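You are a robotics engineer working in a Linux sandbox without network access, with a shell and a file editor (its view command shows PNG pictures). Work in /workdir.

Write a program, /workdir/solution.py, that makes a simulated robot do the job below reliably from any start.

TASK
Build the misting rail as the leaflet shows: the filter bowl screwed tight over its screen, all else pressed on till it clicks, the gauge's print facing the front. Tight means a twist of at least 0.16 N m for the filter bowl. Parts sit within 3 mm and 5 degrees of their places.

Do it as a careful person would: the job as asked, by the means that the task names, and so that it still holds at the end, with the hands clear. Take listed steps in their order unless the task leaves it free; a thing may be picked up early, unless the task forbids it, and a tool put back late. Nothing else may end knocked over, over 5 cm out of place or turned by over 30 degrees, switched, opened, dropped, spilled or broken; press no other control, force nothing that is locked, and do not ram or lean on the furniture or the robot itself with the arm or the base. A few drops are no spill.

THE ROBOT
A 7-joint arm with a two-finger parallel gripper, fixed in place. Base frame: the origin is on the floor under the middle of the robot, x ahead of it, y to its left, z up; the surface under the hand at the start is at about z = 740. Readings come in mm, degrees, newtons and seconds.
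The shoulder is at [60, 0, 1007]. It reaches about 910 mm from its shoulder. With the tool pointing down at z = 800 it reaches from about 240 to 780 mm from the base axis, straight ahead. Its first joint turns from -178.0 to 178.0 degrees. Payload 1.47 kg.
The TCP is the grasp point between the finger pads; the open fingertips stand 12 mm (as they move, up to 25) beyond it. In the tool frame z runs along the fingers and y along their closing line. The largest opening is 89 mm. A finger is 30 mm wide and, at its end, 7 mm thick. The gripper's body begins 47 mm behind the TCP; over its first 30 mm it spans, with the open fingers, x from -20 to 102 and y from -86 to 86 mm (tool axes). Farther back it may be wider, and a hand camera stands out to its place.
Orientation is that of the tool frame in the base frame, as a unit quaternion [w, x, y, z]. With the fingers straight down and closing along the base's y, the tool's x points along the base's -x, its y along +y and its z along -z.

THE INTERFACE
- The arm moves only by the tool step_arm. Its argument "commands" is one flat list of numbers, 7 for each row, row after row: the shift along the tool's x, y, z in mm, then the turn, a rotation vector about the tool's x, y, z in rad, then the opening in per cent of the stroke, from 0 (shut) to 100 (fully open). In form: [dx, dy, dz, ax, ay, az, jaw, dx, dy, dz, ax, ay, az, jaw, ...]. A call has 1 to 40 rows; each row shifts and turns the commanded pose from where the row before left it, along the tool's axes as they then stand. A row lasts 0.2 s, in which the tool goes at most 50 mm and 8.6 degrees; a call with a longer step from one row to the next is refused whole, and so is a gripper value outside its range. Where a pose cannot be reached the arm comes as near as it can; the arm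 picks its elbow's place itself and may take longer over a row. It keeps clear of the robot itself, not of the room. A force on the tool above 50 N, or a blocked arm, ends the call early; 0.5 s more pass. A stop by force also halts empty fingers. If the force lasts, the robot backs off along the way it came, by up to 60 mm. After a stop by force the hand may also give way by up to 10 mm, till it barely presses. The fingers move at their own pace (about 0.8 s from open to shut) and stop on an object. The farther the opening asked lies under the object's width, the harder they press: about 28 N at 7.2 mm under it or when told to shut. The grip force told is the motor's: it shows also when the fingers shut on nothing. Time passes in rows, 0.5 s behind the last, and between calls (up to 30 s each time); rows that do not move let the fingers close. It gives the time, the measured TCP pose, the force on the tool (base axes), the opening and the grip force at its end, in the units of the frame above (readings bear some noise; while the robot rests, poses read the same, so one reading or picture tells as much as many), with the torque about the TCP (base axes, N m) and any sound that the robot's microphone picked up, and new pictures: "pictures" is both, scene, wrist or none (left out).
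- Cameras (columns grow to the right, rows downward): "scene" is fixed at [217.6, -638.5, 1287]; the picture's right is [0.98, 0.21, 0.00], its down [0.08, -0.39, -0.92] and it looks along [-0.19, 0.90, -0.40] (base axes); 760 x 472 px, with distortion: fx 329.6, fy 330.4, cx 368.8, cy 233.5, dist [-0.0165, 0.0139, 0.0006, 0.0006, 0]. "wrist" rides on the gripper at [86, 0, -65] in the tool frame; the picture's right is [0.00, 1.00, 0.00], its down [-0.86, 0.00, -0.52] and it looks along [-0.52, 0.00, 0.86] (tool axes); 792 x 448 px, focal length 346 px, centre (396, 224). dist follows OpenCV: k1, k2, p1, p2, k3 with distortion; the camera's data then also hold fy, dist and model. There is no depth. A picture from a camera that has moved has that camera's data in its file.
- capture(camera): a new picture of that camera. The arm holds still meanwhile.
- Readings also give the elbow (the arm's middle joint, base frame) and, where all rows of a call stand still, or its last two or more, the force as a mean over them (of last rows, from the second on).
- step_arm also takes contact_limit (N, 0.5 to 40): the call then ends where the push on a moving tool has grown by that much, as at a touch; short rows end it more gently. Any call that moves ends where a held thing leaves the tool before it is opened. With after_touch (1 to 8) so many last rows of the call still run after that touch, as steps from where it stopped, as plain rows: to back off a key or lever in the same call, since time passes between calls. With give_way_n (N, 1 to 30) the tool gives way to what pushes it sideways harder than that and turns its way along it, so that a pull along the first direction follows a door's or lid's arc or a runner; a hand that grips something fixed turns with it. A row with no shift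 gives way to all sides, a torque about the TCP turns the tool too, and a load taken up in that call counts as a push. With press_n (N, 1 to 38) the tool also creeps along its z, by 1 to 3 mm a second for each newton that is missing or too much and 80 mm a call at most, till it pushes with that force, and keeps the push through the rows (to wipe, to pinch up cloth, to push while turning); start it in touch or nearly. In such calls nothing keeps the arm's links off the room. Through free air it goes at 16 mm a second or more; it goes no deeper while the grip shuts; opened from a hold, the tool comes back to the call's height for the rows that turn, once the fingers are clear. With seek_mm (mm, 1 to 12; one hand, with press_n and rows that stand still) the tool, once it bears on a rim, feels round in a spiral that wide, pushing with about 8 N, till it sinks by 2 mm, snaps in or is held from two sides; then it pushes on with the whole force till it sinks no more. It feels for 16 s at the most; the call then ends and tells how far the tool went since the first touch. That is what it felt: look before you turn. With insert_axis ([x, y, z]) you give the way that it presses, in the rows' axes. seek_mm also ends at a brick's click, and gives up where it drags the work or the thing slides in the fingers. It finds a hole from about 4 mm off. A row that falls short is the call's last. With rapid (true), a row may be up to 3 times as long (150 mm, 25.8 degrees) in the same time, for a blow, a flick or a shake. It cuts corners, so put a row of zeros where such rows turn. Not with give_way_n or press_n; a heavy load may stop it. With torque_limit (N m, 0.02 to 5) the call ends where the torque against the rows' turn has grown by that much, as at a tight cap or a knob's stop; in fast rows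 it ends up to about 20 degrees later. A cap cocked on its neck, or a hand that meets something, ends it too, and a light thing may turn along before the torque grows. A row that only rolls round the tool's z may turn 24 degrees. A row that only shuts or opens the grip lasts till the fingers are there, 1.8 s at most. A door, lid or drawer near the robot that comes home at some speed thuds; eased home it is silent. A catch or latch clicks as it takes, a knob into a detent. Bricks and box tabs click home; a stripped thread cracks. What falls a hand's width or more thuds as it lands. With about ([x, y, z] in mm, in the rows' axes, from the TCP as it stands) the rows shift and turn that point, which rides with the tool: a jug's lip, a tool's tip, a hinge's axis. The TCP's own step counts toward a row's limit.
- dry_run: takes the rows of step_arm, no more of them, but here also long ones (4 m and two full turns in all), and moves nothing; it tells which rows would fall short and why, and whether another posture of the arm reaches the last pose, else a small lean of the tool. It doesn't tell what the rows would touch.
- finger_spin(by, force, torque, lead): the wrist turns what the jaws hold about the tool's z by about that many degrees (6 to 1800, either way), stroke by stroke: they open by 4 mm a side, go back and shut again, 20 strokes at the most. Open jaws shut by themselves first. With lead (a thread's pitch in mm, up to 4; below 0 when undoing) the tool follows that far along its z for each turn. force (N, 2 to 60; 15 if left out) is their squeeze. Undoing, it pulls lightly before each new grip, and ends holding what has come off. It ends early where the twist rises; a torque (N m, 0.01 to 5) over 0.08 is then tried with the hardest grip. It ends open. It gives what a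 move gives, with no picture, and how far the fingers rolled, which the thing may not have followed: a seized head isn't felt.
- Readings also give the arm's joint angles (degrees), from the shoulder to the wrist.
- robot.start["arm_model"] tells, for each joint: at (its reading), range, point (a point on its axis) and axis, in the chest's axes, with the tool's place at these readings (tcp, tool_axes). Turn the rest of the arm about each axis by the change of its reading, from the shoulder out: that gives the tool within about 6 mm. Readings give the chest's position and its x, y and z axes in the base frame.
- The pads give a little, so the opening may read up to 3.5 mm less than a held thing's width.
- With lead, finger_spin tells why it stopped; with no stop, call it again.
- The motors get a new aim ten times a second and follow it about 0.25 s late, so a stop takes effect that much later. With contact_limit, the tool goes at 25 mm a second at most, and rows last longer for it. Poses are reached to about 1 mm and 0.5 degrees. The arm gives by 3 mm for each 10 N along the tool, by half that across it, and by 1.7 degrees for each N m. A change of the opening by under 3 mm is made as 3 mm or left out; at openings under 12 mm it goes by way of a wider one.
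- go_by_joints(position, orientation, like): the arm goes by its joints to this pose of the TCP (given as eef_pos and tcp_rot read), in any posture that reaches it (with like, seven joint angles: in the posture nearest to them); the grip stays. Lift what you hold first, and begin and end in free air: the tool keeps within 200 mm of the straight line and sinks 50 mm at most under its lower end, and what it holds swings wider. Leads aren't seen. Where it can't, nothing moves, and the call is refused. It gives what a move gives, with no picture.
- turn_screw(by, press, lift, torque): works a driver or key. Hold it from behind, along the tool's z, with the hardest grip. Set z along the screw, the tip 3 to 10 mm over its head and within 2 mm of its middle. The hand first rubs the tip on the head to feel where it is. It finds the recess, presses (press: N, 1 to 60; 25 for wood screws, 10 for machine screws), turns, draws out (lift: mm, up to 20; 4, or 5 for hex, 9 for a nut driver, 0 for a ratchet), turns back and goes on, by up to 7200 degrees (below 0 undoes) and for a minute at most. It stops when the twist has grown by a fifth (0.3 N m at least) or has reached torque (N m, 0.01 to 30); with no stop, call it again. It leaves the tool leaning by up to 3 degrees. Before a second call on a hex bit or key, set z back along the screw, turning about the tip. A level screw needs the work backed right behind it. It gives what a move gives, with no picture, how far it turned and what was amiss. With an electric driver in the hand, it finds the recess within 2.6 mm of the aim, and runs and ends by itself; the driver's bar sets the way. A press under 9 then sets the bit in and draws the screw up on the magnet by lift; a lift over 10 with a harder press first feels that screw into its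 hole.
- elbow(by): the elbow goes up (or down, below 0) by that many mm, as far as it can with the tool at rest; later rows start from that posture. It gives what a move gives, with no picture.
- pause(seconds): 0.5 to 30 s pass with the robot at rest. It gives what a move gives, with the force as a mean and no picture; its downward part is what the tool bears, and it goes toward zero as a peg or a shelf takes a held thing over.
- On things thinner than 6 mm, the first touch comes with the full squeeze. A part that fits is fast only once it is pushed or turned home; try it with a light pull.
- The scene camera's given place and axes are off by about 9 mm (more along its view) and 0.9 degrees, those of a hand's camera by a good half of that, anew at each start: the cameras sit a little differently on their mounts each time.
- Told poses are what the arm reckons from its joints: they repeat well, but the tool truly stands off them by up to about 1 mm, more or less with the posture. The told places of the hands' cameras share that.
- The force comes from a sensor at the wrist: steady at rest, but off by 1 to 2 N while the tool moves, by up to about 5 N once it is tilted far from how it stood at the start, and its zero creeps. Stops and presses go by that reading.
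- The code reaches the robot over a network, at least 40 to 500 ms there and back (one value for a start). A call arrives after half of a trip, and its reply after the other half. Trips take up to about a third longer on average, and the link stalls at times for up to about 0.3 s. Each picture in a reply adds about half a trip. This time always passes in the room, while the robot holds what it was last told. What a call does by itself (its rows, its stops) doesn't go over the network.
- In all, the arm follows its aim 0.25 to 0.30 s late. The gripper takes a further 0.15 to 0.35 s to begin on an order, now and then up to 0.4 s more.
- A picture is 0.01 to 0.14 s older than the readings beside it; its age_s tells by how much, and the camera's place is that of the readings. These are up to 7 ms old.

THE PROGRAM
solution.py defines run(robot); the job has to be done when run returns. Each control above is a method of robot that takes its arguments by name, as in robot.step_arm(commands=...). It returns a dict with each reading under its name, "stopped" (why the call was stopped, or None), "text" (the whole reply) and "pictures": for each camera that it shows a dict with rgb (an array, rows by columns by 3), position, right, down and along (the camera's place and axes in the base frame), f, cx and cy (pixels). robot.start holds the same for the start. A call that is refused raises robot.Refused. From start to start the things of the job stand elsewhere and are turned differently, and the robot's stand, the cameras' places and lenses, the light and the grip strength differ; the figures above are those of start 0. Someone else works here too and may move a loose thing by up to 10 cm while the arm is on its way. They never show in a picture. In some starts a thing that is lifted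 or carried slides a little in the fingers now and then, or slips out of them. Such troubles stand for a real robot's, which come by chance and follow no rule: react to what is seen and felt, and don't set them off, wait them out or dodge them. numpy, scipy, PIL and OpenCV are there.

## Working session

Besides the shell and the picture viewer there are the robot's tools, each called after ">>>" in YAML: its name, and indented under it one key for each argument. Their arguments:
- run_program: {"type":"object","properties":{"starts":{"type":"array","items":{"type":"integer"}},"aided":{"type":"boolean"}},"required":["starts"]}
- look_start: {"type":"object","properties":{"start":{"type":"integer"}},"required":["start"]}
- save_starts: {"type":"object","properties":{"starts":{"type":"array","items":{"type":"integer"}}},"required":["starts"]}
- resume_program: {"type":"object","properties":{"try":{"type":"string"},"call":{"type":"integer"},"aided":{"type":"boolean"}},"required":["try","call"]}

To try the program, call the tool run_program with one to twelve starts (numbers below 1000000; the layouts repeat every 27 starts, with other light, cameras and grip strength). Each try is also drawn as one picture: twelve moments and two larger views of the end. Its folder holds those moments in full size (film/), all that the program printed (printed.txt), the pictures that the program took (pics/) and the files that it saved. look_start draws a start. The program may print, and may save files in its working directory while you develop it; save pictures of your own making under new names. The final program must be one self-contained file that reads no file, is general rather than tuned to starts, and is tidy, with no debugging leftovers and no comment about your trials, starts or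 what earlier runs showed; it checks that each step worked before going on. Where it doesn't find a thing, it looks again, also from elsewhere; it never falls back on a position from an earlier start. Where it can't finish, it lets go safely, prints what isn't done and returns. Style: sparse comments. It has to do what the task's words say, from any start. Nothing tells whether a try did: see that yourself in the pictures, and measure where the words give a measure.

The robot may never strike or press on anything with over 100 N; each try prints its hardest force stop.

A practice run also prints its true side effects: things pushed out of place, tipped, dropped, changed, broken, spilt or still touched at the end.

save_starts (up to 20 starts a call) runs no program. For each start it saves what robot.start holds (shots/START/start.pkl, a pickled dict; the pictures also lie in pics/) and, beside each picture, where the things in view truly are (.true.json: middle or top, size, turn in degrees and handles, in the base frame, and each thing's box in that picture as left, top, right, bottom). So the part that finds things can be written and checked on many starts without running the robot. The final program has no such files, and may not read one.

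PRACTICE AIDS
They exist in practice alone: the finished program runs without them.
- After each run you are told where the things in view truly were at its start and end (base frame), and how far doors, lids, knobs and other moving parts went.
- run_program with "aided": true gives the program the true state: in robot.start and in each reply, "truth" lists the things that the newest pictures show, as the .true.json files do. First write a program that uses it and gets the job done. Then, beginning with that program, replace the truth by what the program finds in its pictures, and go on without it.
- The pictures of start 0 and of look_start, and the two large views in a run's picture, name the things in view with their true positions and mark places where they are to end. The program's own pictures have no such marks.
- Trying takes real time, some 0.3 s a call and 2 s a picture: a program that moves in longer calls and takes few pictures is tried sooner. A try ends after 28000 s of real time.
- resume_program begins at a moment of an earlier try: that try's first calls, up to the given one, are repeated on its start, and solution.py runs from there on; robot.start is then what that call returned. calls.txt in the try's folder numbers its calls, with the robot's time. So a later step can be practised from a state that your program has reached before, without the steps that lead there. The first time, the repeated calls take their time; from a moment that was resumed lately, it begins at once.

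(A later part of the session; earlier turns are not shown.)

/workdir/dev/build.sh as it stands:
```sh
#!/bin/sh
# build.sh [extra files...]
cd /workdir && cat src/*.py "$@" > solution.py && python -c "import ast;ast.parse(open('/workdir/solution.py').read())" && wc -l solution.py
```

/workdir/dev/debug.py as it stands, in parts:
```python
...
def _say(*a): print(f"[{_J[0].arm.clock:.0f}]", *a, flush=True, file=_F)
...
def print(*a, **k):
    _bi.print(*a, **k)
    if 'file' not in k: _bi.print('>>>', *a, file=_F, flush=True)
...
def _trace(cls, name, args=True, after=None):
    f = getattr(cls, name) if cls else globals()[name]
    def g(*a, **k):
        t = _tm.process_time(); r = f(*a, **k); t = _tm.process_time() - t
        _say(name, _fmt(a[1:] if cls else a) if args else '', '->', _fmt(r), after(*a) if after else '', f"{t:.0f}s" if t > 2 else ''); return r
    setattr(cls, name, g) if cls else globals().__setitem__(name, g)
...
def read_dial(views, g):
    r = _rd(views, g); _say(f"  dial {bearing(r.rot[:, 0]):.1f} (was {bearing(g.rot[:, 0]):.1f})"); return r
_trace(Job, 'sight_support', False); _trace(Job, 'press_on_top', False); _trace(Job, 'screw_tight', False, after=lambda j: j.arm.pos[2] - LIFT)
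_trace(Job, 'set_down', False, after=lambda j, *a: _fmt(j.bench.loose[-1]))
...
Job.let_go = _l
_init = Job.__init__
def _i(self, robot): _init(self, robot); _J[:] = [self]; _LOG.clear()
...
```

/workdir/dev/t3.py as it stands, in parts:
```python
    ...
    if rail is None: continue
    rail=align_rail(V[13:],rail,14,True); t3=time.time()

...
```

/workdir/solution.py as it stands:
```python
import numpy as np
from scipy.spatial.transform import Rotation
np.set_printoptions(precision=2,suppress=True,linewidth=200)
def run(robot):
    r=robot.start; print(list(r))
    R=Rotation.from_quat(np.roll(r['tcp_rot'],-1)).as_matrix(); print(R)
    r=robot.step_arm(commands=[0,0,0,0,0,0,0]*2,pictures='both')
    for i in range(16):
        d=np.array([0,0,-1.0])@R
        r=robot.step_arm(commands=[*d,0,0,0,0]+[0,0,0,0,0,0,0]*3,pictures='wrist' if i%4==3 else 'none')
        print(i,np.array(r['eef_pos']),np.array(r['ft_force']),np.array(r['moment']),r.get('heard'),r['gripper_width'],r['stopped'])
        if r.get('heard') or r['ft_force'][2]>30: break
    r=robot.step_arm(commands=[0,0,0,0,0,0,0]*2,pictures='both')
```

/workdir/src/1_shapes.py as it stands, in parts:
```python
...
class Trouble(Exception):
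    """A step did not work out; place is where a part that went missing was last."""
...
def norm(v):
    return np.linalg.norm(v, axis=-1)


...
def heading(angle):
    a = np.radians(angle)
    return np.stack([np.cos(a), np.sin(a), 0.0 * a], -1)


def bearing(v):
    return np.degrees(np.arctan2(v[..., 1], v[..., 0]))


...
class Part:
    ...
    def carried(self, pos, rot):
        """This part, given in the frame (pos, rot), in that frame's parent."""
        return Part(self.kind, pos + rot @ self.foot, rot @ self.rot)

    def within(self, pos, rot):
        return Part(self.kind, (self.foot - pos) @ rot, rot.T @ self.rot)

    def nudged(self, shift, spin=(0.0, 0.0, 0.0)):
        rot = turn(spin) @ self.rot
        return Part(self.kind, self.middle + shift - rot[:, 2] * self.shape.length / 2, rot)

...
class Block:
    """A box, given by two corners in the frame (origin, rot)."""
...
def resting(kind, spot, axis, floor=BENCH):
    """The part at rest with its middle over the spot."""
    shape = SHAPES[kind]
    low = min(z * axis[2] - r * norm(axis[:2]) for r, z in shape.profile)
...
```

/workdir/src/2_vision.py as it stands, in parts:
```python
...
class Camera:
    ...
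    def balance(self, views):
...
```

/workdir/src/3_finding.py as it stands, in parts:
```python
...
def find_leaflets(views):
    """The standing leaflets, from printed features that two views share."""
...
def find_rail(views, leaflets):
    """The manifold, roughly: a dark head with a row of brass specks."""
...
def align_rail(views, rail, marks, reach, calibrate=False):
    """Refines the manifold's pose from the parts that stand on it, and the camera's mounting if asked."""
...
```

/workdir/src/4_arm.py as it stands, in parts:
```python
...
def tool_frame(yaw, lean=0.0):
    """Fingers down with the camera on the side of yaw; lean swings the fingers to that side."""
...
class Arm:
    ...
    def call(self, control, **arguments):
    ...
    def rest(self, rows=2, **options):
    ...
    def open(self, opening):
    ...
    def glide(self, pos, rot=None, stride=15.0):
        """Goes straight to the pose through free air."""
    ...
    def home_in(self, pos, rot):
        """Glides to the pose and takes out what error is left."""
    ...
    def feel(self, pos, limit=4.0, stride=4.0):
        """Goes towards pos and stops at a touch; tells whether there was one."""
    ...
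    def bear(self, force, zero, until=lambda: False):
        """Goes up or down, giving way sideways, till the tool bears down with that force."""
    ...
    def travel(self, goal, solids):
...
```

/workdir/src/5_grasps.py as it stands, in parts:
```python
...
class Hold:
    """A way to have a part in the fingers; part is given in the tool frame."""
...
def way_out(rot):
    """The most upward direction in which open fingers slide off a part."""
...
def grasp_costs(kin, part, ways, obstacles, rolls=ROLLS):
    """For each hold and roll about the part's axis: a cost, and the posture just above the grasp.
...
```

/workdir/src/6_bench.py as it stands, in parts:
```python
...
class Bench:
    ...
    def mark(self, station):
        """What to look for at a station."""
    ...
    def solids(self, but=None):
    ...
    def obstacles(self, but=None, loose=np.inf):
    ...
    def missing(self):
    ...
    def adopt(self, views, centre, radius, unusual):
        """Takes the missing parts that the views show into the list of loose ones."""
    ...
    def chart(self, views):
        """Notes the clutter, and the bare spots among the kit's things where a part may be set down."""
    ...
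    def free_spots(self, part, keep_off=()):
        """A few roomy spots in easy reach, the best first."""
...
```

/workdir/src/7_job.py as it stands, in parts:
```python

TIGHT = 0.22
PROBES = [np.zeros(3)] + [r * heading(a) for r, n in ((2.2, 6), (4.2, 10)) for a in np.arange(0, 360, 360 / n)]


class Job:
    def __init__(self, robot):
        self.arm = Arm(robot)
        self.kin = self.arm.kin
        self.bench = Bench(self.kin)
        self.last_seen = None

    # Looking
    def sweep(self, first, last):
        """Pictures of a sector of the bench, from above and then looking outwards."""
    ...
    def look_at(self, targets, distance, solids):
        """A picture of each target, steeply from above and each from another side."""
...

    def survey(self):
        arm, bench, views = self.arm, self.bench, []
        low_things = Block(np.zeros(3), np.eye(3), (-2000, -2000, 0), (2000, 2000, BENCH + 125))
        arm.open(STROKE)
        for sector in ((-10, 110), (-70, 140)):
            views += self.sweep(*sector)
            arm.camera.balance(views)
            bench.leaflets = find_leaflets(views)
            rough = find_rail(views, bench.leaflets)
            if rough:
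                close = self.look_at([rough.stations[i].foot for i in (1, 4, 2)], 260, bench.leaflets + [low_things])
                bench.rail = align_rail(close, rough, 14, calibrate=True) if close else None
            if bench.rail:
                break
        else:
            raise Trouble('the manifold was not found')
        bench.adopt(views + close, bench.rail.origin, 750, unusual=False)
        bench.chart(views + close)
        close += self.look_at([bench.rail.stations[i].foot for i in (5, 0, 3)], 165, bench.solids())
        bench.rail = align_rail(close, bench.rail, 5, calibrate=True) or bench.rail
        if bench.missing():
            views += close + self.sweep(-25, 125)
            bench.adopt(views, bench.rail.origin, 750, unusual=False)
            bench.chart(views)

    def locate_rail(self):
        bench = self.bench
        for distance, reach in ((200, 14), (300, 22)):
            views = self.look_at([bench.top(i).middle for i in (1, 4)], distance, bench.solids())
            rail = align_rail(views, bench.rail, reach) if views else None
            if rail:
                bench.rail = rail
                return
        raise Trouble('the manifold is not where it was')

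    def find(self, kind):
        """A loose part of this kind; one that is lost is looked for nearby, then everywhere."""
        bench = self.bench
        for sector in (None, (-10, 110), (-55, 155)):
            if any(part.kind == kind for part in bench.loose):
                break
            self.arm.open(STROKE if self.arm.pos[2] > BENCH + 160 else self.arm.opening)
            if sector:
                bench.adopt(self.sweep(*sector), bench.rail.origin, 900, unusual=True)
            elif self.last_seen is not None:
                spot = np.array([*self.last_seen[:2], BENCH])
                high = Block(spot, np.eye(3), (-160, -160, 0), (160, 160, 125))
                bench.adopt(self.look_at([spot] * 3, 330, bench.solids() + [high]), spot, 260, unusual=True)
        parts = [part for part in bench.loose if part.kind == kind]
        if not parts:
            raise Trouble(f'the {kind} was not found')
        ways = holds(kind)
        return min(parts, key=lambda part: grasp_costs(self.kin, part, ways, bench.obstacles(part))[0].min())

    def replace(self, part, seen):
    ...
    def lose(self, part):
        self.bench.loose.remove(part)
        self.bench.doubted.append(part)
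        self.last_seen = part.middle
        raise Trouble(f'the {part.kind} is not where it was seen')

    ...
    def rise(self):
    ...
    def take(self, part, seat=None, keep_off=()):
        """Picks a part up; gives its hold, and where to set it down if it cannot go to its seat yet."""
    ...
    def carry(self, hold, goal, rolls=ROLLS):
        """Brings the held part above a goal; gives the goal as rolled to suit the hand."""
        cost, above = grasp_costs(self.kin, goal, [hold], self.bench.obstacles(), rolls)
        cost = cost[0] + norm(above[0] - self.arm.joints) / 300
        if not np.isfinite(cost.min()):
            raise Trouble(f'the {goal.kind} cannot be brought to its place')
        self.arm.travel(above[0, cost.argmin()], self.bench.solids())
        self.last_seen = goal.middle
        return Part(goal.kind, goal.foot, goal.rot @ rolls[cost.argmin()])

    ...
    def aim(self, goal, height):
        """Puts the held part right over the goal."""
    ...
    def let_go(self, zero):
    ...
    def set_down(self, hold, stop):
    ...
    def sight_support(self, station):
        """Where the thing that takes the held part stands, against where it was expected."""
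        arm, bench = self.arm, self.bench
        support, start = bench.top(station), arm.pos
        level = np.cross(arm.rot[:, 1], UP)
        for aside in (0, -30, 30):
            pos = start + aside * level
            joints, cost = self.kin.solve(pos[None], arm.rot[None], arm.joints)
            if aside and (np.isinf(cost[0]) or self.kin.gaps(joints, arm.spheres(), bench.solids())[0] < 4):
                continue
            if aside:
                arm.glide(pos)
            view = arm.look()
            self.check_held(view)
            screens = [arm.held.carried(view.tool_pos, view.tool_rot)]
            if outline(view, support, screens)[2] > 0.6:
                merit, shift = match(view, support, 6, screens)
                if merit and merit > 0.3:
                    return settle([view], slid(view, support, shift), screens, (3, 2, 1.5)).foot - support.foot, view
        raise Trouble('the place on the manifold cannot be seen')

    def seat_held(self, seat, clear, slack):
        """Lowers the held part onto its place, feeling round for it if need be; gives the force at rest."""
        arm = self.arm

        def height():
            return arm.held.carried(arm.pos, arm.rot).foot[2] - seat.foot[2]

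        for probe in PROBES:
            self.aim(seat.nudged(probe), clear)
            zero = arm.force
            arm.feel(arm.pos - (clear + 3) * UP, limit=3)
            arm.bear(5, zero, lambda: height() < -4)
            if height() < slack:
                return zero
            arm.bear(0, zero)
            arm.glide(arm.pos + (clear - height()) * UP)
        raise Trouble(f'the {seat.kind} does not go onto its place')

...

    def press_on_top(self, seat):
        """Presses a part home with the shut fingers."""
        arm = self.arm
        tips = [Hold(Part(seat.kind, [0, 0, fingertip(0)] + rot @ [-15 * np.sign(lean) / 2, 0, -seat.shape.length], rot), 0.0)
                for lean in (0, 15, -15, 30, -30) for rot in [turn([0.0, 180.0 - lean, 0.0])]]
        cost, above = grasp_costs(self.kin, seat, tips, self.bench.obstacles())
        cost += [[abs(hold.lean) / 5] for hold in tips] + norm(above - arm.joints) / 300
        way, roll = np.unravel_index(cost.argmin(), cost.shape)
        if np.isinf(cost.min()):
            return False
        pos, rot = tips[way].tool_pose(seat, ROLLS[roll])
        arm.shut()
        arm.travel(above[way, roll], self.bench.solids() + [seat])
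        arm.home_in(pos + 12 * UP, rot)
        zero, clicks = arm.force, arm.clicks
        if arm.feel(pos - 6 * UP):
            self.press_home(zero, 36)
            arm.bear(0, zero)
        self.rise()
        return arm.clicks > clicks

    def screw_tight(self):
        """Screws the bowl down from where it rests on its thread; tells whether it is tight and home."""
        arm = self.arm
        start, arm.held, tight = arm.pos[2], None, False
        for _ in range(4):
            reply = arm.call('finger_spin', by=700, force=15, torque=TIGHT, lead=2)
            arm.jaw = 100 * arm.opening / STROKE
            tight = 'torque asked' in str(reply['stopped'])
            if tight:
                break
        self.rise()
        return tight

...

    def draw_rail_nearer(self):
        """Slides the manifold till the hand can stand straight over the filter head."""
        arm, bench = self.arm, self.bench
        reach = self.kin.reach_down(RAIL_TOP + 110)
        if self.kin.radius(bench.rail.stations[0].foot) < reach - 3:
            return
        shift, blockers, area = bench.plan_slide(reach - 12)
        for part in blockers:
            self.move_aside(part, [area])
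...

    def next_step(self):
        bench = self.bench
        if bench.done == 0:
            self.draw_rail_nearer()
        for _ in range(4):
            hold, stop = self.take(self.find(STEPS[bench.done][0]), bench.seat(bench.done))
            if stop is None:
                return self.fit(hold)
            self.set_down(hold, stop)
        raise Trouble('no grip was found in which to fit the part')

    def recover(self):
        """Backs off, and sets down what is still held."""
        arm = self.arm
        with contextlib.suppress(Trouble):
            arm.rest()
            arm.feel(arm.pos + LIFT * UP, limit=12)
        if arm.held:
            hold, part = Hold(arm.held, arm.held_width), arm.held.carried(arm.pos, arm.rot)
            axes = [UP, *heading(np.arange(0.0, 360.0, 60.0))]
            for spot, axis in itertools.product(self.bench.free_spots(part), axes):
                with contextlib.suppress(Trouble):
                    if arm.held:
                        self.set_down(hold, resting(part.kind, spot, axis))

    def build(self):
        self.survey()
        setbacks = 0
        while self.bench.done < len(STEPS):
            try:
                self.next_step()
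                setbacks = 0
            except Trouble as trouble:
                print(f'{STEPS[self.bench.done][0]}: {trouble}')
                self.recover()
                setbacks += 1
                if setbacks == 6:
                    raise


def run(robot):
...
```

```bash
cd /workdir && python - <<'EOF'
f='src/7_job.py'
def sub(a,b):
    s=open(f).read(); assert s.count(a)==1,(s.count(a),a); open(f,'w').write(s.replace(a,b))
def between(a,b,new):
    s=open(f).read(); i=s.index(a); j=s.index(b,i) if b else len(s); open(f,'w').write(s[:i]+new+s[j:])
sub('''PROBES = [np.zeros(3)] + [r * heading(a) for r, n in ((2.2, 6), (4.2, 10)) for a in np.arange(0, 360, 360 / n)]
''','''SECTORS = ((-10, 110), (-25, 125))
PROBES = [np.zeros(3), *2.0 * heading(np.arange(0.0, 360.0, 72.0)), *4.0 * heading(np.arange(20.0, 360.0, 45.0))]
''')
sub("        self.last_seen = None\n","        self.last_seen, self.rail_in_doubt = None, False\n")
between("    def survey(self):","    def find(self",'''    def survey(self):
        arm, bench, views = self.arm, self.bench, []
        low_things = Block(np.zeros(3), np.eye(3), (-2000, -2000, 0), (2000, 2000, BENCH + 125))
        arm.open(STROKE)
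        for sector in SECTORS:
            views += self.sweep(*sector)
            arm.camera.balance(views)
            bench.leaflets = find_leaflets(views)
            rough = find_rail(views, bench.leaflets)
            if rough:
                close = self.look_at([rough.stations[i].foot for i in (1, 4, 2)], 260, bench.leaflets + [low_things])
                bench.rail = align_rail(close, rough, rough.stations, 14, calibrate=True) if close else None
            if bench.rail:
                break
        else:
            raise Trouble('the manifold was not found')
        bench.leaflets = find_leaflets(views) or bench.leaflets
        bench.adopt(views + close, bench.rail.origin, 750, unusual=False)
        bench.chart(views + close)
        close += self.look_at([bench.rail.stations[i].foot for i in (5, 0, 3)], 165, bench.solids())
        bench.rail = align_rail(close, bench.rail, bench.rail.stations, 5, calibrate=True) or bench.rail
        if bench.missing():
            views += close + self.sweep(*SECTORS[1])
            bench.adopt(views, bench.rail.origin, 750, unusual=False)
            bench.chart(views)

    def locate_rail(self):
        bench = self.bench
        marks = [bench.mark(station) for station in range(len(STATIONS))]
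        for distance, reach in ((200, 10), (300, 20)):
            views = self.look_at([marks[1].middle, marks[4].middle], distance, bench.solids())
            rail = align_rail(views, bench.rail, marks, reach) if views else None
            if rail:
                bench.rail, self.rail_in_doubt = rail, False
                return
        raise Trouble('the manifold is not where it was')

''')
sub("for sector in (None, (-10, 110), (-55, 155)):","for sector in (None, *SECTORS):")
sub('''        self.last_seen = part.middle
        raise Trouble(f'the {part.kind} is not where it was seen')''','''        raise Trouble(f'the {part.kind} is not where it was seen', part.middle)''')
sub('''        bench.loose.remove(part)
        self.last_seen = part.middle
        held =''','''        bench.loose.remove(part)
        held =''')
sub("        self.last_seen = goal.middle\n","")
sub("support, start = bench.top(station), arm.pos","support, start = bench.mark(station), arm.pos")
between("    def seat_held(self","    def press_on_top",'''    def height_over(self, seat):
        return self.arm.held.carried(self.arm.pos, self.arm.rot).foot[2] - seat.foot[2]

    def seat_held(self, seat, clear):
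        """Lowers the held part onto its pin, feeling round for it if need be; gives the force at rest."""
        arm = self.arm
        for probe in PROBES:
            self.aim(seat.nudged(probe), clear)
            zero = arm.force
            arm.feel(arm.pos - (clear + 3) * UP, limit=3)
            arm.bear(5, zero, lambda: self.height_over(seat) < -4)
            if self.height_over(seat) < -4:
                break
            if self.height_over(seat) < 9:
                return zero
            arm.bear(0, zero)
            arm.glide(arm.pos + (clear - self.height_over(seat)) * UP)
        raise Trouble(f'the {seat.kind} does not go onto its place')

    def press_home(self, zero, force, depth):
        """Presses till a click, by that depth at most; tells whether there was one."""
        arm = self.arm
        clicks, lowest = arm.clicks, arm.pos[2] - depth
        arm.bear(force, zero, lambda: arm.clicks > clicks or arm.pos[2] < lowest)
        return arm.clicks > clicks

''')
sub("self.press_home(zero, 36)","self.press_home(zero, 36, 10)")
between("    def screw_tight(self","    def draw_rail_nearer",'''    def spin(self, **how):
        reply = self.arm.call('finger_spin', force=15, **how)
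        self.arm.jaw = 100 * self.arm.opening / STROKE
        return str(reply['stopped'])

    def screw_tight(self, seat, zero):
        """Screws the bowl down from where it rests on its thread; tells whether it is tight and home."""
        arm = self.arm
        off_centre, arm.held = norm((arm.pos - seat.foot)[:2]), None
        if off_centre > 2.5 or norm(arm.rot[:2, 2]) > 0.04:
            arm.bear(0.5, zero)
            arm.open(arm.opening + 2 * SPARE)
            arm.home_in(seat.foot + 46 * UP, tool_frame(bearing(arm.rot[:, 0])))
        start = arm.pos[2]
        tight = any('torque asked' in self.spin(by=700, torque=TIGHT, lead=PITCH) for _ in range(4))
        sunk = start - arm.pos[2]
        if tight and sunk < 1.5 * PITCH:
            # Tight so soon means a crossed thread.
            tight = False
            self.spin(by=-360 * (max(sunk, 0) / PITCH + 0.5), lead=-PITCH)
        arm.open(seat.shape.grip[0] + SPARE)
        self.rise()
        return tight

    def fit(self, hold):
        arm, bench = self.arm, self.bench
        kind, station, _ = STEPS[bench.done]
        seat, support = bench.seat(bench.done), bench.top(station)
        clear = support.foot[2] + support.shape.length - seat.foot[2] + 5
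        raised = max(clear + 12 - LIFT, 0) * UP
        keyed = kind == 'pressure gauge'
        seat = self.carry(hold, seat.nudged(raised), ROLLS[:1] if keyed else ROLLS).nudged(-raised)
        self.rail_in_doubt = True
        offset, view = self.sight_support(station)
        if keyed:
            pose = view.tool_pos, view.tool_rot
            arm.held = read_dial([view], arm.held.carried(*pose)).within(*pose)
        seat, clicks = seat.nudged(offset), arm.clicks
        zero = self.seat_held(seat, clear)
        if kind == 'filter bowl':
            home = self.screw_tight(seat, zero)
        elif kind == 'filter screen':
            self.press_home(zero, 9, self.height_over(seat) + 2)
            home = self.height_over(seat) < 3
            self.let_go(zero)
        else:
            home = arm.clicks > clicks or self.press_home(zero, 30, self.height_over(seat) + 3)
            self.let_go(zero)
            home = home or self.press_on_top(seat)
        if not home:
            bench.loose.append(seat)
            raise Trouble(f'the {kind} did not go home')
        self.rail_in_doubt = False
        bench.done += 1

''')
sub("TIGHT = 0.22\n","TIGHT, PITCH = 0.22, 2.0\n")
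between("    def next_step(self",None,'''    def next_step(self):
        bench = self.bench
        if self.rail_in_doubt:
            self.locate_rail()
        if bench.done == 0:
            self.draw_rail_nearer()
        for _ in range(6):
            hold, stop = self.take(self.find(STEPS[bench.done][0]), bench.seat(bench.done))
            if stop is None:
                return self.fit(hold)
            self.set_down(hold, stop)
        raise Trouble('no grip was found in which to fit the part')

    @contextlib.contextmanager
    def attempt(self):
        """Lets a step fail, noting why, and where a part went missing."""
        try:
            yield
        except Trouble as trouble:
            print(f'Setback: {trouble}.')
            self.last_seen = self.last_seen if trouble.place is None else trouble.place

    def recover(self):
        """Backs off, and sets down what is still held."""
        arm = self.arm
        with self.attempt():
            arm.rest()
            arm.feel(arm.pos + LIFT * (UP if arm.held else way_out(arm.rot)), limit=12)
        if arm.held:
            hold, part = Hold(arm.held, arm.held_width), arm.held.carried(arm.pos, arm.rot)
            stops = [resting(part.kind, spot, axis) for spot in self.bench.free_spots(part)
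                     for axis in (UP, *heading(np.arange(0.0, 360.0, 45.0)))]
            costs = [grasp_costs(self.kin, stop, [hold], self.bench.obstacles())[0].min() + 4 * (stop.axis[2] < 0.5)
                     for stop in stops]
            for best in np.argsort(costs)[:3]:
                with self.attempt():
                    if arm.held:
                        self.set_down(hold, stops[best])

    def withdraw(self):
        """Lets go of what may still be held, and takes the hand clear."""
        arm = self.arm
        with self.attempt():
            if arm.held:
                zero = arm.force
                arm.feel(np.array([*arm.pos[:2], BENCH]), limit=3, stride=12)
                self.let_go(zero)
        for goal in arm.raised(arm.joints)[::-1]:
            with contextlib.suppress(Trouble):
                return arm.travel(goal, self.bench.solids())

    def build(self):
        bench, setbacks = self.bench, 0
        with self.attempt():
            self.survey()
        while bench.clutter and bench.done < len(STEPS) and setbacks < 7:
            done = bench.done
            with self.attempt():
                self.next_step()
            setbacks = 0 if bench.done > done else setbacks + 1
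            if setbacks:
                self.recover()


def run(robot):
    job = Job(robot)
    job.build()
    job.withdraw()
    left = [kind for kind, _, _ in STEPS[job.bench.done:]]
    print('Not fitted: ' + ', '.join(left) if left else 'The misting rail is built.')
''')
f='dev/debug.py'
sub("_trace(Job, 'screw_tight', False, after=lambda j: j.arm.pos[2] - LIFT)","_trace(Job, 'screw_tight', False, after=lambda j, *a: j.arm.pos[2] - LIFT)")
sub("_init = Job.__init__",'''_call = Arm.call
def _c(self, control, **a):
    z = self.pos[2]; r = _call(self, control, **a)
    if control == 'finger_spin': _say('  spin', a, f'z {z:.1f} -> {self.pos[2]:.1f}', r['text'][:230].replace('\\n', ' | '))
    return r
Arm.call = _c
_ph = Job.press_home
def _p(self, zero, force, depth):
    _say(f'  press from depth allowance {depth:.1f}'); return _ph(self, zero, force, depth)
Job.press_home = _p
_gl = Arm.glide
def _g(self, pos, rot=None, stride=15.0):
    if stride == 30: _say('  REFUSED, gliding')
    return _gl(self, pos, rot, stride)
Arm.glide = _g
_init = Job.__init__''')
EOF
sed -i 's/rail=align_rail(V\[13:\],rail,14,True)/rail=align_rail(V[13:],rail,rail.stations,14,True)/' dev/t3.py; python dev/t3.py 21 27 46 && dev/build.sh dev/debug.py
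```

```text
== 21   filter bo 0.53 e0.4/1 | short ris 0.52 e0.4/0 | short ris 0.50 e0.9/0 MISSING [] [1.4 1.2 0.6 8.2]
== 27   blue nozz 0.59 e0.9/2 | orange no 0.58 e0.6/0 | filter bo 0.56 e1.2/0 | FALSE filter bowl 0.37 [378.  64. 759.] | FALSE filter bowl 0.36 [ 59. 558. 767.] MISSING [] [1.5 1.  0.5 9.5]
== 46   filter bo 0.54 e0.1/0 | short ris 0.53 e1.0/0 | short ris 0.50 e0.8/0 MISSING [] [1.4 1.  0.5 8.1]
1951 solution.py
```

>>> run_program:
  starts: [3,21,35]

```text
start 3: the program ran to its end; ended at 829 s after 465 calls; force stops 0; side effects: none; picture: runs/021_start3/film.png
truly, at the start (base frame, mm): mist manifold middle [195.0, 619.0, 768.0], turned -179.0 degrees; filter screen middle [-84.0, 602.0, 757.0], turned -46.0 degrees; filter bowl middle [27.0, 459.0, 767.0], turned 33.0 degrees; valve wheel middle [84.0, 534.0, 753.0], turned -83.0 degrees; pressure gauge middle [-1.0, 526.0, 755.0], turned 97.0 degrees; long riser middle [136.0, 453.0, 808.0], turned -10.0 degrees; blue nozzle middle [429.0, 493.0, 750.0], turned 97.0 degrees; short riser middle [266.0, 432.0, 788.0], turned -10.0 degrees; orange nozzle middle [349.0, 480.0, 750.0], turned 90.0 degrees; short riser middle [223.0, 439.0, 788.0], turned -10.0 degrees; orange nozzle middle [370.0, 407.0, 750.0], turned -78.0 degrees; long riser middle [179.0, 446.0, 808.0], turned -10.0 degrees; blue nozzle middle [272.0, 532.0, 750.0], turned 64.0 degrees
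truly, at the end (base frame, mm): mist manifold middle [195.0, 618.0, 768.0], turned -179.0 degrees; filter screen middle [326.0, 619.0, 801.0], turned -84.0 degrees; filter bowl middle [327.0, 620.0, 804.0], turned -5.0 degrees; valve wheel middle [272.0, 619.0, 789.0], turned -32.0 degrees; pressure gauge middle [217.0, 619.0, 791.0], turned -180.0 degrees; long riser middle [41.0, 617.0, 830.0], turned 2.0 degrees; blue nozzle middle [166.0, 618.0, 885.0], turned -110.0 degrees; short riser middle [125.0, 618.0, 810.0], turned 11.0 degrees; orange nozzle middle [125.0, 618.0, 845.0], turned -55.0 degrees; short riser middle [83.0, 617.0, 810.0], turned -4.0 degrees; orange nozzle middle [83.0, 617.0, 845.0], turned -81.0 degrees; long riser middle [167.0, 618.0, 830.0], turned -9.0 degrees; blue nozzle middle [40.0, 617.0, 885.0], turned -119.0 degrees
The misting rail is built.

start 21: the program ran to its end; ended at 1505 s after 801 calls; force stops 1, the hardest at 60 N; side effects: none; picture: runs/021_start21/film.png
truly, at the start (base frame, mm): mist manifold middle [622.0, 329.0, 768.0], turned -90.0 degrees; filter screen middle [654.0, 550.0, 757.0], turned -155.0 degrees; filter bowl middle [718.0, 559.0, 759.0], turned -9.0 degrees; valve wheel middle [478.0, 489.0, 753.0], turned 112.0 degrees; pressure gauge middle [493.0, 562.0, 755.0], turned -139.0 degrees; long riser middle [526.0, 415.0, 808.0], turned -99.0 degrees; blue nozzle middle [701.0, 214.0, 750.0], turned 149.0 degrees; short riser middle [506.0, 285.0, 788.0], turned -99.0 degrees; orange nozzle middle [412.0, 151.0, 750.0], turned -101.0 degrees; short riser middle [512.0, 328.0, 788.0], turned -99.0 degrees; orange nozzle middle [443.0, 49.0, 750.0], turned -135.0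 degrees; long riser middle [519.0, 372.0, 808.0], turned -99.0 degrees; blue nozzle middle [449.0, 316.0, 750.0], turned -106.0 degrees; peg strip middle [516.0, 350.0, 753.0], turned -99.0 degrees
truly, at the end (base frame, mm): mist manifold middle [602.0, 310.0, 768.0], turned -90.0 degrees; filter screen middle [601.0, 441.0, 801.0], turned -173.0 degrees; filter bowl middle [602.0, 442.0, 804.0], turned 118.0 degrees; valve wheel middle [602.0, 387.0, 789.0], turned 102.0 degrees; pressure gauge middle [602.0, 332.0, 791.0], turned -89.0 degrees; long riser middle [604.0, 156.0, 830.0], turned -130.0 degrees; blue nozzle middle [604.0, 156.0, 885.0], turned 122.0 degrees; short riser middle [603.0, 240.0, 810.0], turned -108.0 degrees; orange nozzle middle [603.0, 198.0, 845.0], turned -89.0 degrees; short riser middle [603.0, 198.0, 810.0], turned -139.0 degrees; orange nozzle middle [603.0, 240.0, 845.0], turned -162.0 degrees; long riser middle [603.0, 282.0, 830.0], turned -108.0 degrees; blue nozzle middle [603.0, 282.0, 885.0], turned 124.0 degrees
Setback: the filter screen is not where it was seen.
Setback: the filter bowl is not where it was seen.
Setback: the filter bowl is not where it was seen.
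Setback: stopped in row 3: the force on the tool passed its limit at 60 N (the readings are from after the stop); the commanded pose is now the measured one.
Setback: the blue nozzle cannot be brought to its place.
Setback: the blue nozzle cannot be brought to its place.
Setback: the blue nozzle cannot be brought to its place.
Setback: the blue nozzle did not go home.
Setback: the blue nozzle is not where it was seen.
The misting rail is built.

start 35: the program ran to its end; ended at 8226 s after 8133 calls; force stops 0; side effects: none; picture: runs/021_start35/film.png
truly, at the start (base frame, mm): mist manifold middle [271.0, 536.0, 768.0], turned 177.0 degrees; filter screen middle [-46.0, 526.0, 757.0], turned -94.0 degrees; filter bowl middle [-9.0, 656.0, 759.0], turned 101.0 degrees; valve wheel middle [87.0, 637.0, 753.0], turned 78.0 degrees; pressure gauge middle [-12.0, 388.0, 755.0], turned 14.0 degrees; long riser middle [179.0, 371.0, 808.0], turned -4.0 degrees; blue nozzle middle [482.0, 433.0, 750.0], turned -97.0 degrees; short riser middle [311.0, 362.0, 788.0], turned -4.0 degrees; orange nozzle middle [524.0, 617.0, 750.0], turned -156.0 degrees; short riser middle [267.0, 365.0, 788.0], turned -4.0 degrees; orange nozzle middle [469.0, 374.0, 750.0], turned 78.0 degrees; long riser middle [223.0, 368.0, 808.0], turned -4.0 degrees; blue nozzle middle [544.0, 478.0, 750.0], turned -108.0 degrees; peg strip middle [245.0, 366.0, 753.0], turned -4.0 degrees; blue seedling pot middle [-210.0, 428.0, 787.0], turned 99.0 degrees; pink seedling pot middle [-225.0, 528.0, 787.0], turned 81.0 degrees
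truly, at the end (base frame, mm): mist manifold middle [271.0, 536.0, 768.0], turned 177.0 degrees; filter screen middle [360.0, 540.0, 785.0], turned -113.0 degrees; filter bowl middle [-9.0, 656.0, 759.0], turned 101.0 degrees; valve wheel middle [87.0, 637.0, 753.0], turned 78.0 degrees; pressure gauge middle [-12.0, 388.0, 755.0], turned 14.0 degrees; long riser middle [179.0, 371.0, 808.0], turned -4.0 degrees; blue nozzle middle [482.0, 433.0, 750.0], turned -97.0 degrees; short riser middle [311.0, 362.0, 788.0], turned -4.0 degrees; orange nozzle middle [524.0, 617.0, 750.0], turned -156.0 degrees; short riser middle [267.0, 365.0, 788.0], turned -4.0 degrees; orange nozzle middle [469.0, 374.0, 750.0], turned 78.0 degrees; long riser middle [223.0, 368.0, 808.0], turned -4.0 degrees; blue nozzle middle [544.0, 478.0, 750.0], turned -108.0 degrees; level float middle [-437.0, 408.0, 789.0], turned 2.0 degrees; level tube middle [-384.0, 417.0, 782.0], turned -14.0 degrees; sight cap middle [-310.0, 388.0, 765.0], turned 0.0 degrees
~^^^^^^
  File "solution.py", line 1104, in swing
    self.swing(goal)
    ~~~~~~~~~~^^^^^^
  File "solution.py", line 1104, in swing
    self.swing(goal)
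    ~~~~~~~~~~^^^^^^
  File "solution.py", line 1104, in swing
    self.swing(goal)
    ~~~~~~~~~~^^^^^^
  [Previous line repeated 974 more times]
  File "solution.py", line 1103, in swing
    self.swing((self.joints + goal) / 2)
    ~~~~~~~~~~^^^^^^^^^^^^^^^^^^^^^^^^^^
  File "solution.py", line 1112, in swing
    self.glide(pos, rot, stride=30)
    ~~~~~~~~~~^^^^^^^^^^^^^^^^^^^^^
  File "solution.py", line 1941, in _g
    return _gl(self, pos, rot, stride)
  File "solution.py", line 1034, in glide
    self.check(self.send(rows + [np.zeros(6)] * 3))
               ~~~~~~~~~^^^^^^^^^^^^^^^^^^^^^^^^^^
  File "solution.py", line 1008, in send
    return self.call('step_arm', commands=[float(value) for row in rows for value in (*row, self.jaw)], **options)
           ~~~~~~~~~^^^^^^^^^^^^^^^^^^^^^^^^^^^^^^^^^^^^^^^^^^^^^^^^^^^^^^^^^^^^^^^^^^^^^^^^^^^^^^^^^^^^^^^^^^^^^^
  File "solution.py", line 1930, in _c
    z = self.pos[2]; r = _call(self, control, **a)
                         ~~~~~^^^^^^^^^^^^^^^^^^^^
  File "solution.py", line 998, in call
    return self.note(getattr(self.robot, control)(**arguments))
                     ~~~~~~~~~~~~~~~~~~~~~~~~~~~~^^^^^^^^^^^^^
    ~~~~~~~~~^^^^^^^^^^^^^^^^^^^^^^^^^^^^^^^^^^^^^^^^^^^^^^^^^^^^^^^^^^^^^^^^^^^^^^^^^^^^^^^^^^^^
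    for chunk in iterable:
                 ^^^^^^^^
    yield from _iterencode_dict(o, _current_indent_level)
    yield from chunks
    yield from chunks
    yield buf + _floatstr(value)
                ~~~~~~~~~^^^^^^^
RecursionError: maximum recursion depth exceeded
```

```bash
cd /workdir; head -40 runs/021_start35/log.txt | cut -c1-200; grep -c REFUSED runs/021_start*/log.txt; sed -n '/orange nozzle/,$p' runs/021_start3/log.txt | cut -c1-180; grep spin runs/021_start*/log.txt | cut -c1-330
```

```text
[67] adopt  -> None [] 10s
[93] survey () -> None rail [268.8 537.2 176.4] mount [-2.6 -0.3 -2.3  0.4 -0.4 -0.4] lf 2 spots 1079 missing [] 18s
[93] plan (filter screen@[-45.2 528.4 740. ] filter screen@[403.6 528.6 784. ] ()) -> (hold(0,w19,c0.5) . . None)  
[102] sight  -> (0.50 filter screen@[-45.1 527.3 740. ]) #19 
[114]   shut 18.8
[121]   held #20 m0.49 dfoot(tool) [-4.9  0.7  4.4] tip -1.8
[121] sight_support  -> ([-0.1  0.2  0. ] .)  
[130]   feel True left [ 0.3  0.6 12. ] F [ 0.1 -0.2  0.1]
[131]   bear 5: moved [0.3 0.5 0. ] F [-0.6 -1.1  4.3] 2s
[131]   press from depth allowance 10.4
[133]   bear 9: moved [0.3 0.1 0. ] F [-1.7 -1.4  8.2] 1s
[134]   LANDED filter screen lean 2 err x -1.3 y -0.7 z 8.5
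[134]   bear 0.5: moved [0. 0. 0.] F [-0.1  0.1  0.5] 0s
>>> Setback: the filter screen did not go home.
[153] locate_rail () -> None [269.  537.3 176.5] 
[153] plan (filter screen@[403.5 528.8 784. ] filter screen@[403.8 529.  784. ] ()) -> (hold(0,w19,c0.5) . . None)  
[158] sight  -> (0.32 filter screen@[381.9 539.1 784. ]) #23 
[158] plan (filter screen@[381.9 539.1 784. ] filter screen@[403.8 529.  784. ] ()) -> (hold(0,w19,c0.5) . . None)  
[161] sight  -> (0.28 filter screen@[385.3 538.6 784. ]) #24 
[173]   shut 0.0
>>> Setback: the filter screen is not where it was seen.
[194] adopt  -> None ['filter screen'] 
[244] adopt  -> None [] 4s
[244] plan (filter screen@[-303.5  371.3  749.6]/[-0.17, 0.99, 0.0] filter screen@[403.8 529.  784. ] ()) -> (hold(60,w19,c1.8) . . None)  5s
[260]   REFUSED, gliding
[263]   REFUSED, gliding
[265]   REFUSED, gliding
[267]   REFUSED, gliding
[270]   REFUSED, gliding
[272]   REFUSED, gliding
[274]   REFUSED, gliding
[276]   REFUSED, gliding
[278]   REFUSED, gliding
[280]   REFUSED, gliding
[281]   REFUSED, gliding
[283]   REFUSED, gliding
[285]   REFUSED, gliding
[286]   REFUSED, gliding
[289] sight  -> (0.26 filter screen@[-297.4  356.7  749.6]/[-0.37, 0.93, 0.0]) #41 
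>>> Setback: the filter screen is not where it was seen.
runs/021_start21/log.txt:35
runs/021_start3/log.txt:7
runs/021_start35/log.txt:6938
[547] plan (orange nozzle@[348.3 466.8 750. ]/[0.01, 1.0, 0.0] orange nozzle@[124.1 618.6 831. ] ()) -> (hold(105,w20,c1.1) . . orange nozzle@[338.5 494.5 750. ]/[0.71, 0.71, 0.0])
[555] sight  -> (0.64 orange nozzle@[349.  467.4 750. ]/[-0.01, 1.0, 0.0]) #39 
[565]   shut 20.0
[571]   held #40 m0.42 dfoot(tool) [-1.1 -0.7  0.4] tip -0.0
[578]   feel True left [ 0.3 -0.4  8.4] F [ 0.1 -0.2  0.6]
[578]   bear 0.5: moved [0. 0. 0.] F [0.  0.1 0.3] 0s
[583] set_down  -> None orange nozzle@[338.8 494.2 750. ]/[0.71, 0.71, 0.0] 
[583] plan (orange nozzle@[338.8 494.2 750. ]/[0.71, 0.71, 0.0] orange nozzle@[124.1 618.6 831. ] ()) -> (hold(75,w20,c1.1) . . None)  
[587] sight  -> (0.60 orange nozzle@[344.  490.6 750. ]/[0.7, 0.71, 0.0]) #41 
[587] plan (orange nozzle@[344.  490.6 750. ]/[0.7, 0.71, 0.0] orange nozzle@[124.1 618.6 831. ] ()) -> (hold(75,w20,c1.1) . . None)  
[589] sight  -> (0.60 orange nozzle@[343.7 490.6 750. ]/[0.71, 0.71, 0.0]) #42 
[600]   shut 19.7
[610]   held #43 m0.49 dfoot(tool) [-0.9 -0.2  0.2] tip -0.0
[610] sight_support  -> ([-0.  -1.1  0. ] .)  
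[617]   feel True left [ 0.4  0.4 10.8] F [-0.1 -0.2  0.9]
[618]   bear 5: moved [ 0.   0.  -1.4] F [ 0.9 -0.2  4. ] 1s
[618]   press from depth allowance 9.8
[623]    ! snap None
[623]   bear 30: moved [ 0.1 -0.5 -7.5] F [ 0.6  0.8 11.2] 5s
[626]   LANDED orange nozzle lean 74 err x -0.3 y 0.1 z -0.4
[626]   bear 0.5: moved [0. 0. 0.] F [-1.2  0.6  0.7] 0s
[631] plan (orange nozzle@[366.9 419.9 750. ]/[0.2, -0.98, 0.0] orange nozzle@[ 82.1 618.  831. ] ()) -> (hold(75,w20,c1.1) . . None)  
[637] sight  -> (0.62 orange nozzle@[367.2 419.7 750. ]/[0.21, -0.98, 0.0]) #44 
[648]   shut 20.0
[650]   REFUSED, gliding
[652]   REFUSED, gliding
[655]   REFUSED, gliding
[657]   REFUSED, gliding
[659]   REFUSED, gliding
[661]   REFUSED, gliding
[664]   REFUSED, gliding
[668]   held #45 m0.49 dfoot(tool) [-1.  -0.4  0.6] tip 0.0
[668] sight_support  -> ([-0.1 -0.7  0. ] .)  
[676]   feel True left [ 0.8  0.5 11.1] F [0.1 0.5 0.9]
[677]   bear 5: moved [-0.2  0.2 -1.6] F [0.4 0.1 4.7] 1s
[677]   press from depth allowance 9.6
[682]    ! snap None
[682]   bear 30: moved [ 0.1 -0.4 -7.5] F [ 0.2  0.3 11.1] 5s
[688]   LANDED orange nozzle lean 74 err x -0.9 y 0.1 z -0.7
[688]   bear 0.5: moved [0. 0. 0.] F [-0.4  0.2  1.2] 0s
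[693] plan (blue nozzle@[429.6 479.7 750. ]/[-0.12, 0.99, 0.0] blue nozzle@[166.1 619.1 871. ] ()) -> (hold(75,w20,c1.1) . . None)  
[701] sight  -> (0.60 blue nozzle@[429.6 480.7 750. ]/[-0.12, 0.99, 0.0]) #46 
[711]   shut 20.0
[721]   held #47 m0.53 dfoot(tool) [-2.  -0.6 -0.8] tip -0.0
[721] sight_support  -> ([-0.3 -1.1  0. ] .)  
[728]   feel True left [ 0.1 -0.3 10.2] F [ 0.5 -0.5  1.1]
[730]   bear 5: moved [ 0.2  0.2 -1. ] F [ 0.1 -0.8  3.9] 1s
[730]   press from depth allowance 9.6
[735]    ! snap None
[735]   bear 30: moved [-0.1 -0.4 -7.5] F [-0.1  0.1 10.9] 5s
[738]   LANDED blue nozzle lean 78 err x -0.1 y -0.3 z -0.7
[738]   bear 0.5: moved [0. 0. 0.] F [-0.1 -0.3  0.7] 0s
[743] plan (blue nozzle@[265.2 519.9 750. ]/[0.43, 0.9, 0.0] blue nozzle@[ 40.1 617.4 871. ] ()) -> (hold(105,w20,c1.1) . . blue nozzle@[350.5 494.5 750. ]/[0.71, 0.71, 0.0])  
[750] sight  -> (0.58 blue nozzle@[265.4 520.2 750. ]/[0.45, 0.9, 0.0]) #48 
[760]   shut 20.0
[764]   held #49 m0.42 dfoot(tool) [-0.4 -0.7  0.7] tip 0.0
[772]   feel True left [-0.2  0.2  7.6] F [0.2 0.3 0.5]
[772]   bear 0.5: moved [0. 0. 0.] F [-0.1  0.   0.2] 0s
[777] set_down  -> None blue nozzle@[350.5 494.8 750. ]/[0.71, 0.71, 0.0] 
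[777] plan (blue nozzle@[350.5 494.8 750. ]/[0.71, 0.71, 0.0] blue nozzle@[ 40.1 617.4 871. ] ()) -> (hold(75,w20,c1.1) . . None)  
[781] sight  -> (0.65 blue nozzle@[347.2 498.6 750. ]/[0.7, 0.71, 0.0]) #50 
[781] plan (blue nozzle@[347.2 498.6 750. ]/[0.7, 0.71, 0.0] blue nozzle@[ 40.1 617.4 871. ] ()) -> (hold(75,w20,c1.1) . . None)  
[784] sight  -> (0.62 blue nozzle@[347.2 499.  750. ]/[0.7, 0.71, 0.0]) #51 
[794]   shut 19.7
[804]   held #52 m0.58 dfoot(tool) [-0.  -0.3  1.1] tip 0.0
[804] sight_support  -> ([ 0.  -0.7  0. ] .)  
[811]   feel True left [ 0.2  0.8 11. ] F [-0.5  1.6  1.1]
[813]   bear 5: moved [ 0.   0.2 -1.9] F [-0.3  0.5  4.2] 1s
[813]   press from depth allowance 8.9
[818]    ! snap None
[818]   bear 30: moved [-0.1 -0.4 -7.4] F [-0.4  0.7 10.6] 5s
[823]   LANDED blue nozzle lean 74 err x -0.8 y -0.2 z -1.1
[823]   bear 0.5: moved [0. 0. 0.] F [ 0.3 -1.1  1.4] 0s
>>> The misting rail is built.
[829] END done 12 cpu 43
runs/021_start21/log.txt:[617]   spin {'force': 15, 'by': 700, 'torque': 0.22, 'lead': 2.0} z 822.2 -> 819.4 clock: 617.4 | eef_pos: [602.0, 439.3, 819.4] | tcp_rot: [-0.001, 0.968, -0.25, -0.007] | ft_force: [0.0, -0.1, 0.2] | mean force: [-0.46, -0.45, -0.34] | moment: [0.0, 0.0, 0.0] | gripper_width: 54.8 | grasp_force: 0.1 |
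runs/021_start21/log.txt:[657]   spin {'force': 15, 'by': 700, 'torque': 0.22, 'lead': 2.0} z 819.4 -> 818.0 clock: 657.2 | eef_pos: [602.8, 439.4, 818.0] | tcp_rot: [-0.002, 0.992, 0.129, -0.006] | ft_force: [-0.2, -0.2, 0.0] | mean force: [-0.23, -0.07, 0.05] | moment: [0.02, -0.03, 0.01] | gripper_width: 54.8 | grasp_force: 0
runs/021_start3/log.txt:[220]   spin {'force': 15, 'by': 700, 'torque': 0.22, 'lead': 2.0} z 820.9 -> 817.7 clock: 219.8 | eef_pos: [326.4, 619.7, 817.7] | tcp_rot: [-0.006, 0.984, -0.175, -0.007] | ft_force: [0.3, 0.0, 0.1] | mean force: [0.25, -0.03, -0.22] | moment: [-0.01, 0.05, 0.0] | gripper_width: 54.8 | grasp_force: 0.1 
runs/021_start3/log.txt:[259]   spin {'force': 15, 'by': 700, 'torque': 0.22, 'lead': 2.0} z 817.7 -> 817.1 clock: 259.4 | eef_pos: [327.4, 619.8, 817.1] | tcp_rot: [-0.006, 0.996, 0.091, -0.007] | ft_force: [0.3, 0.1, -0.2] | mean force: [0.03, 0.18, -0.11] | moment: [-0.03, 0.04, -0.01] | gripper_width: 54.8 | grasp_force: 0.0
```

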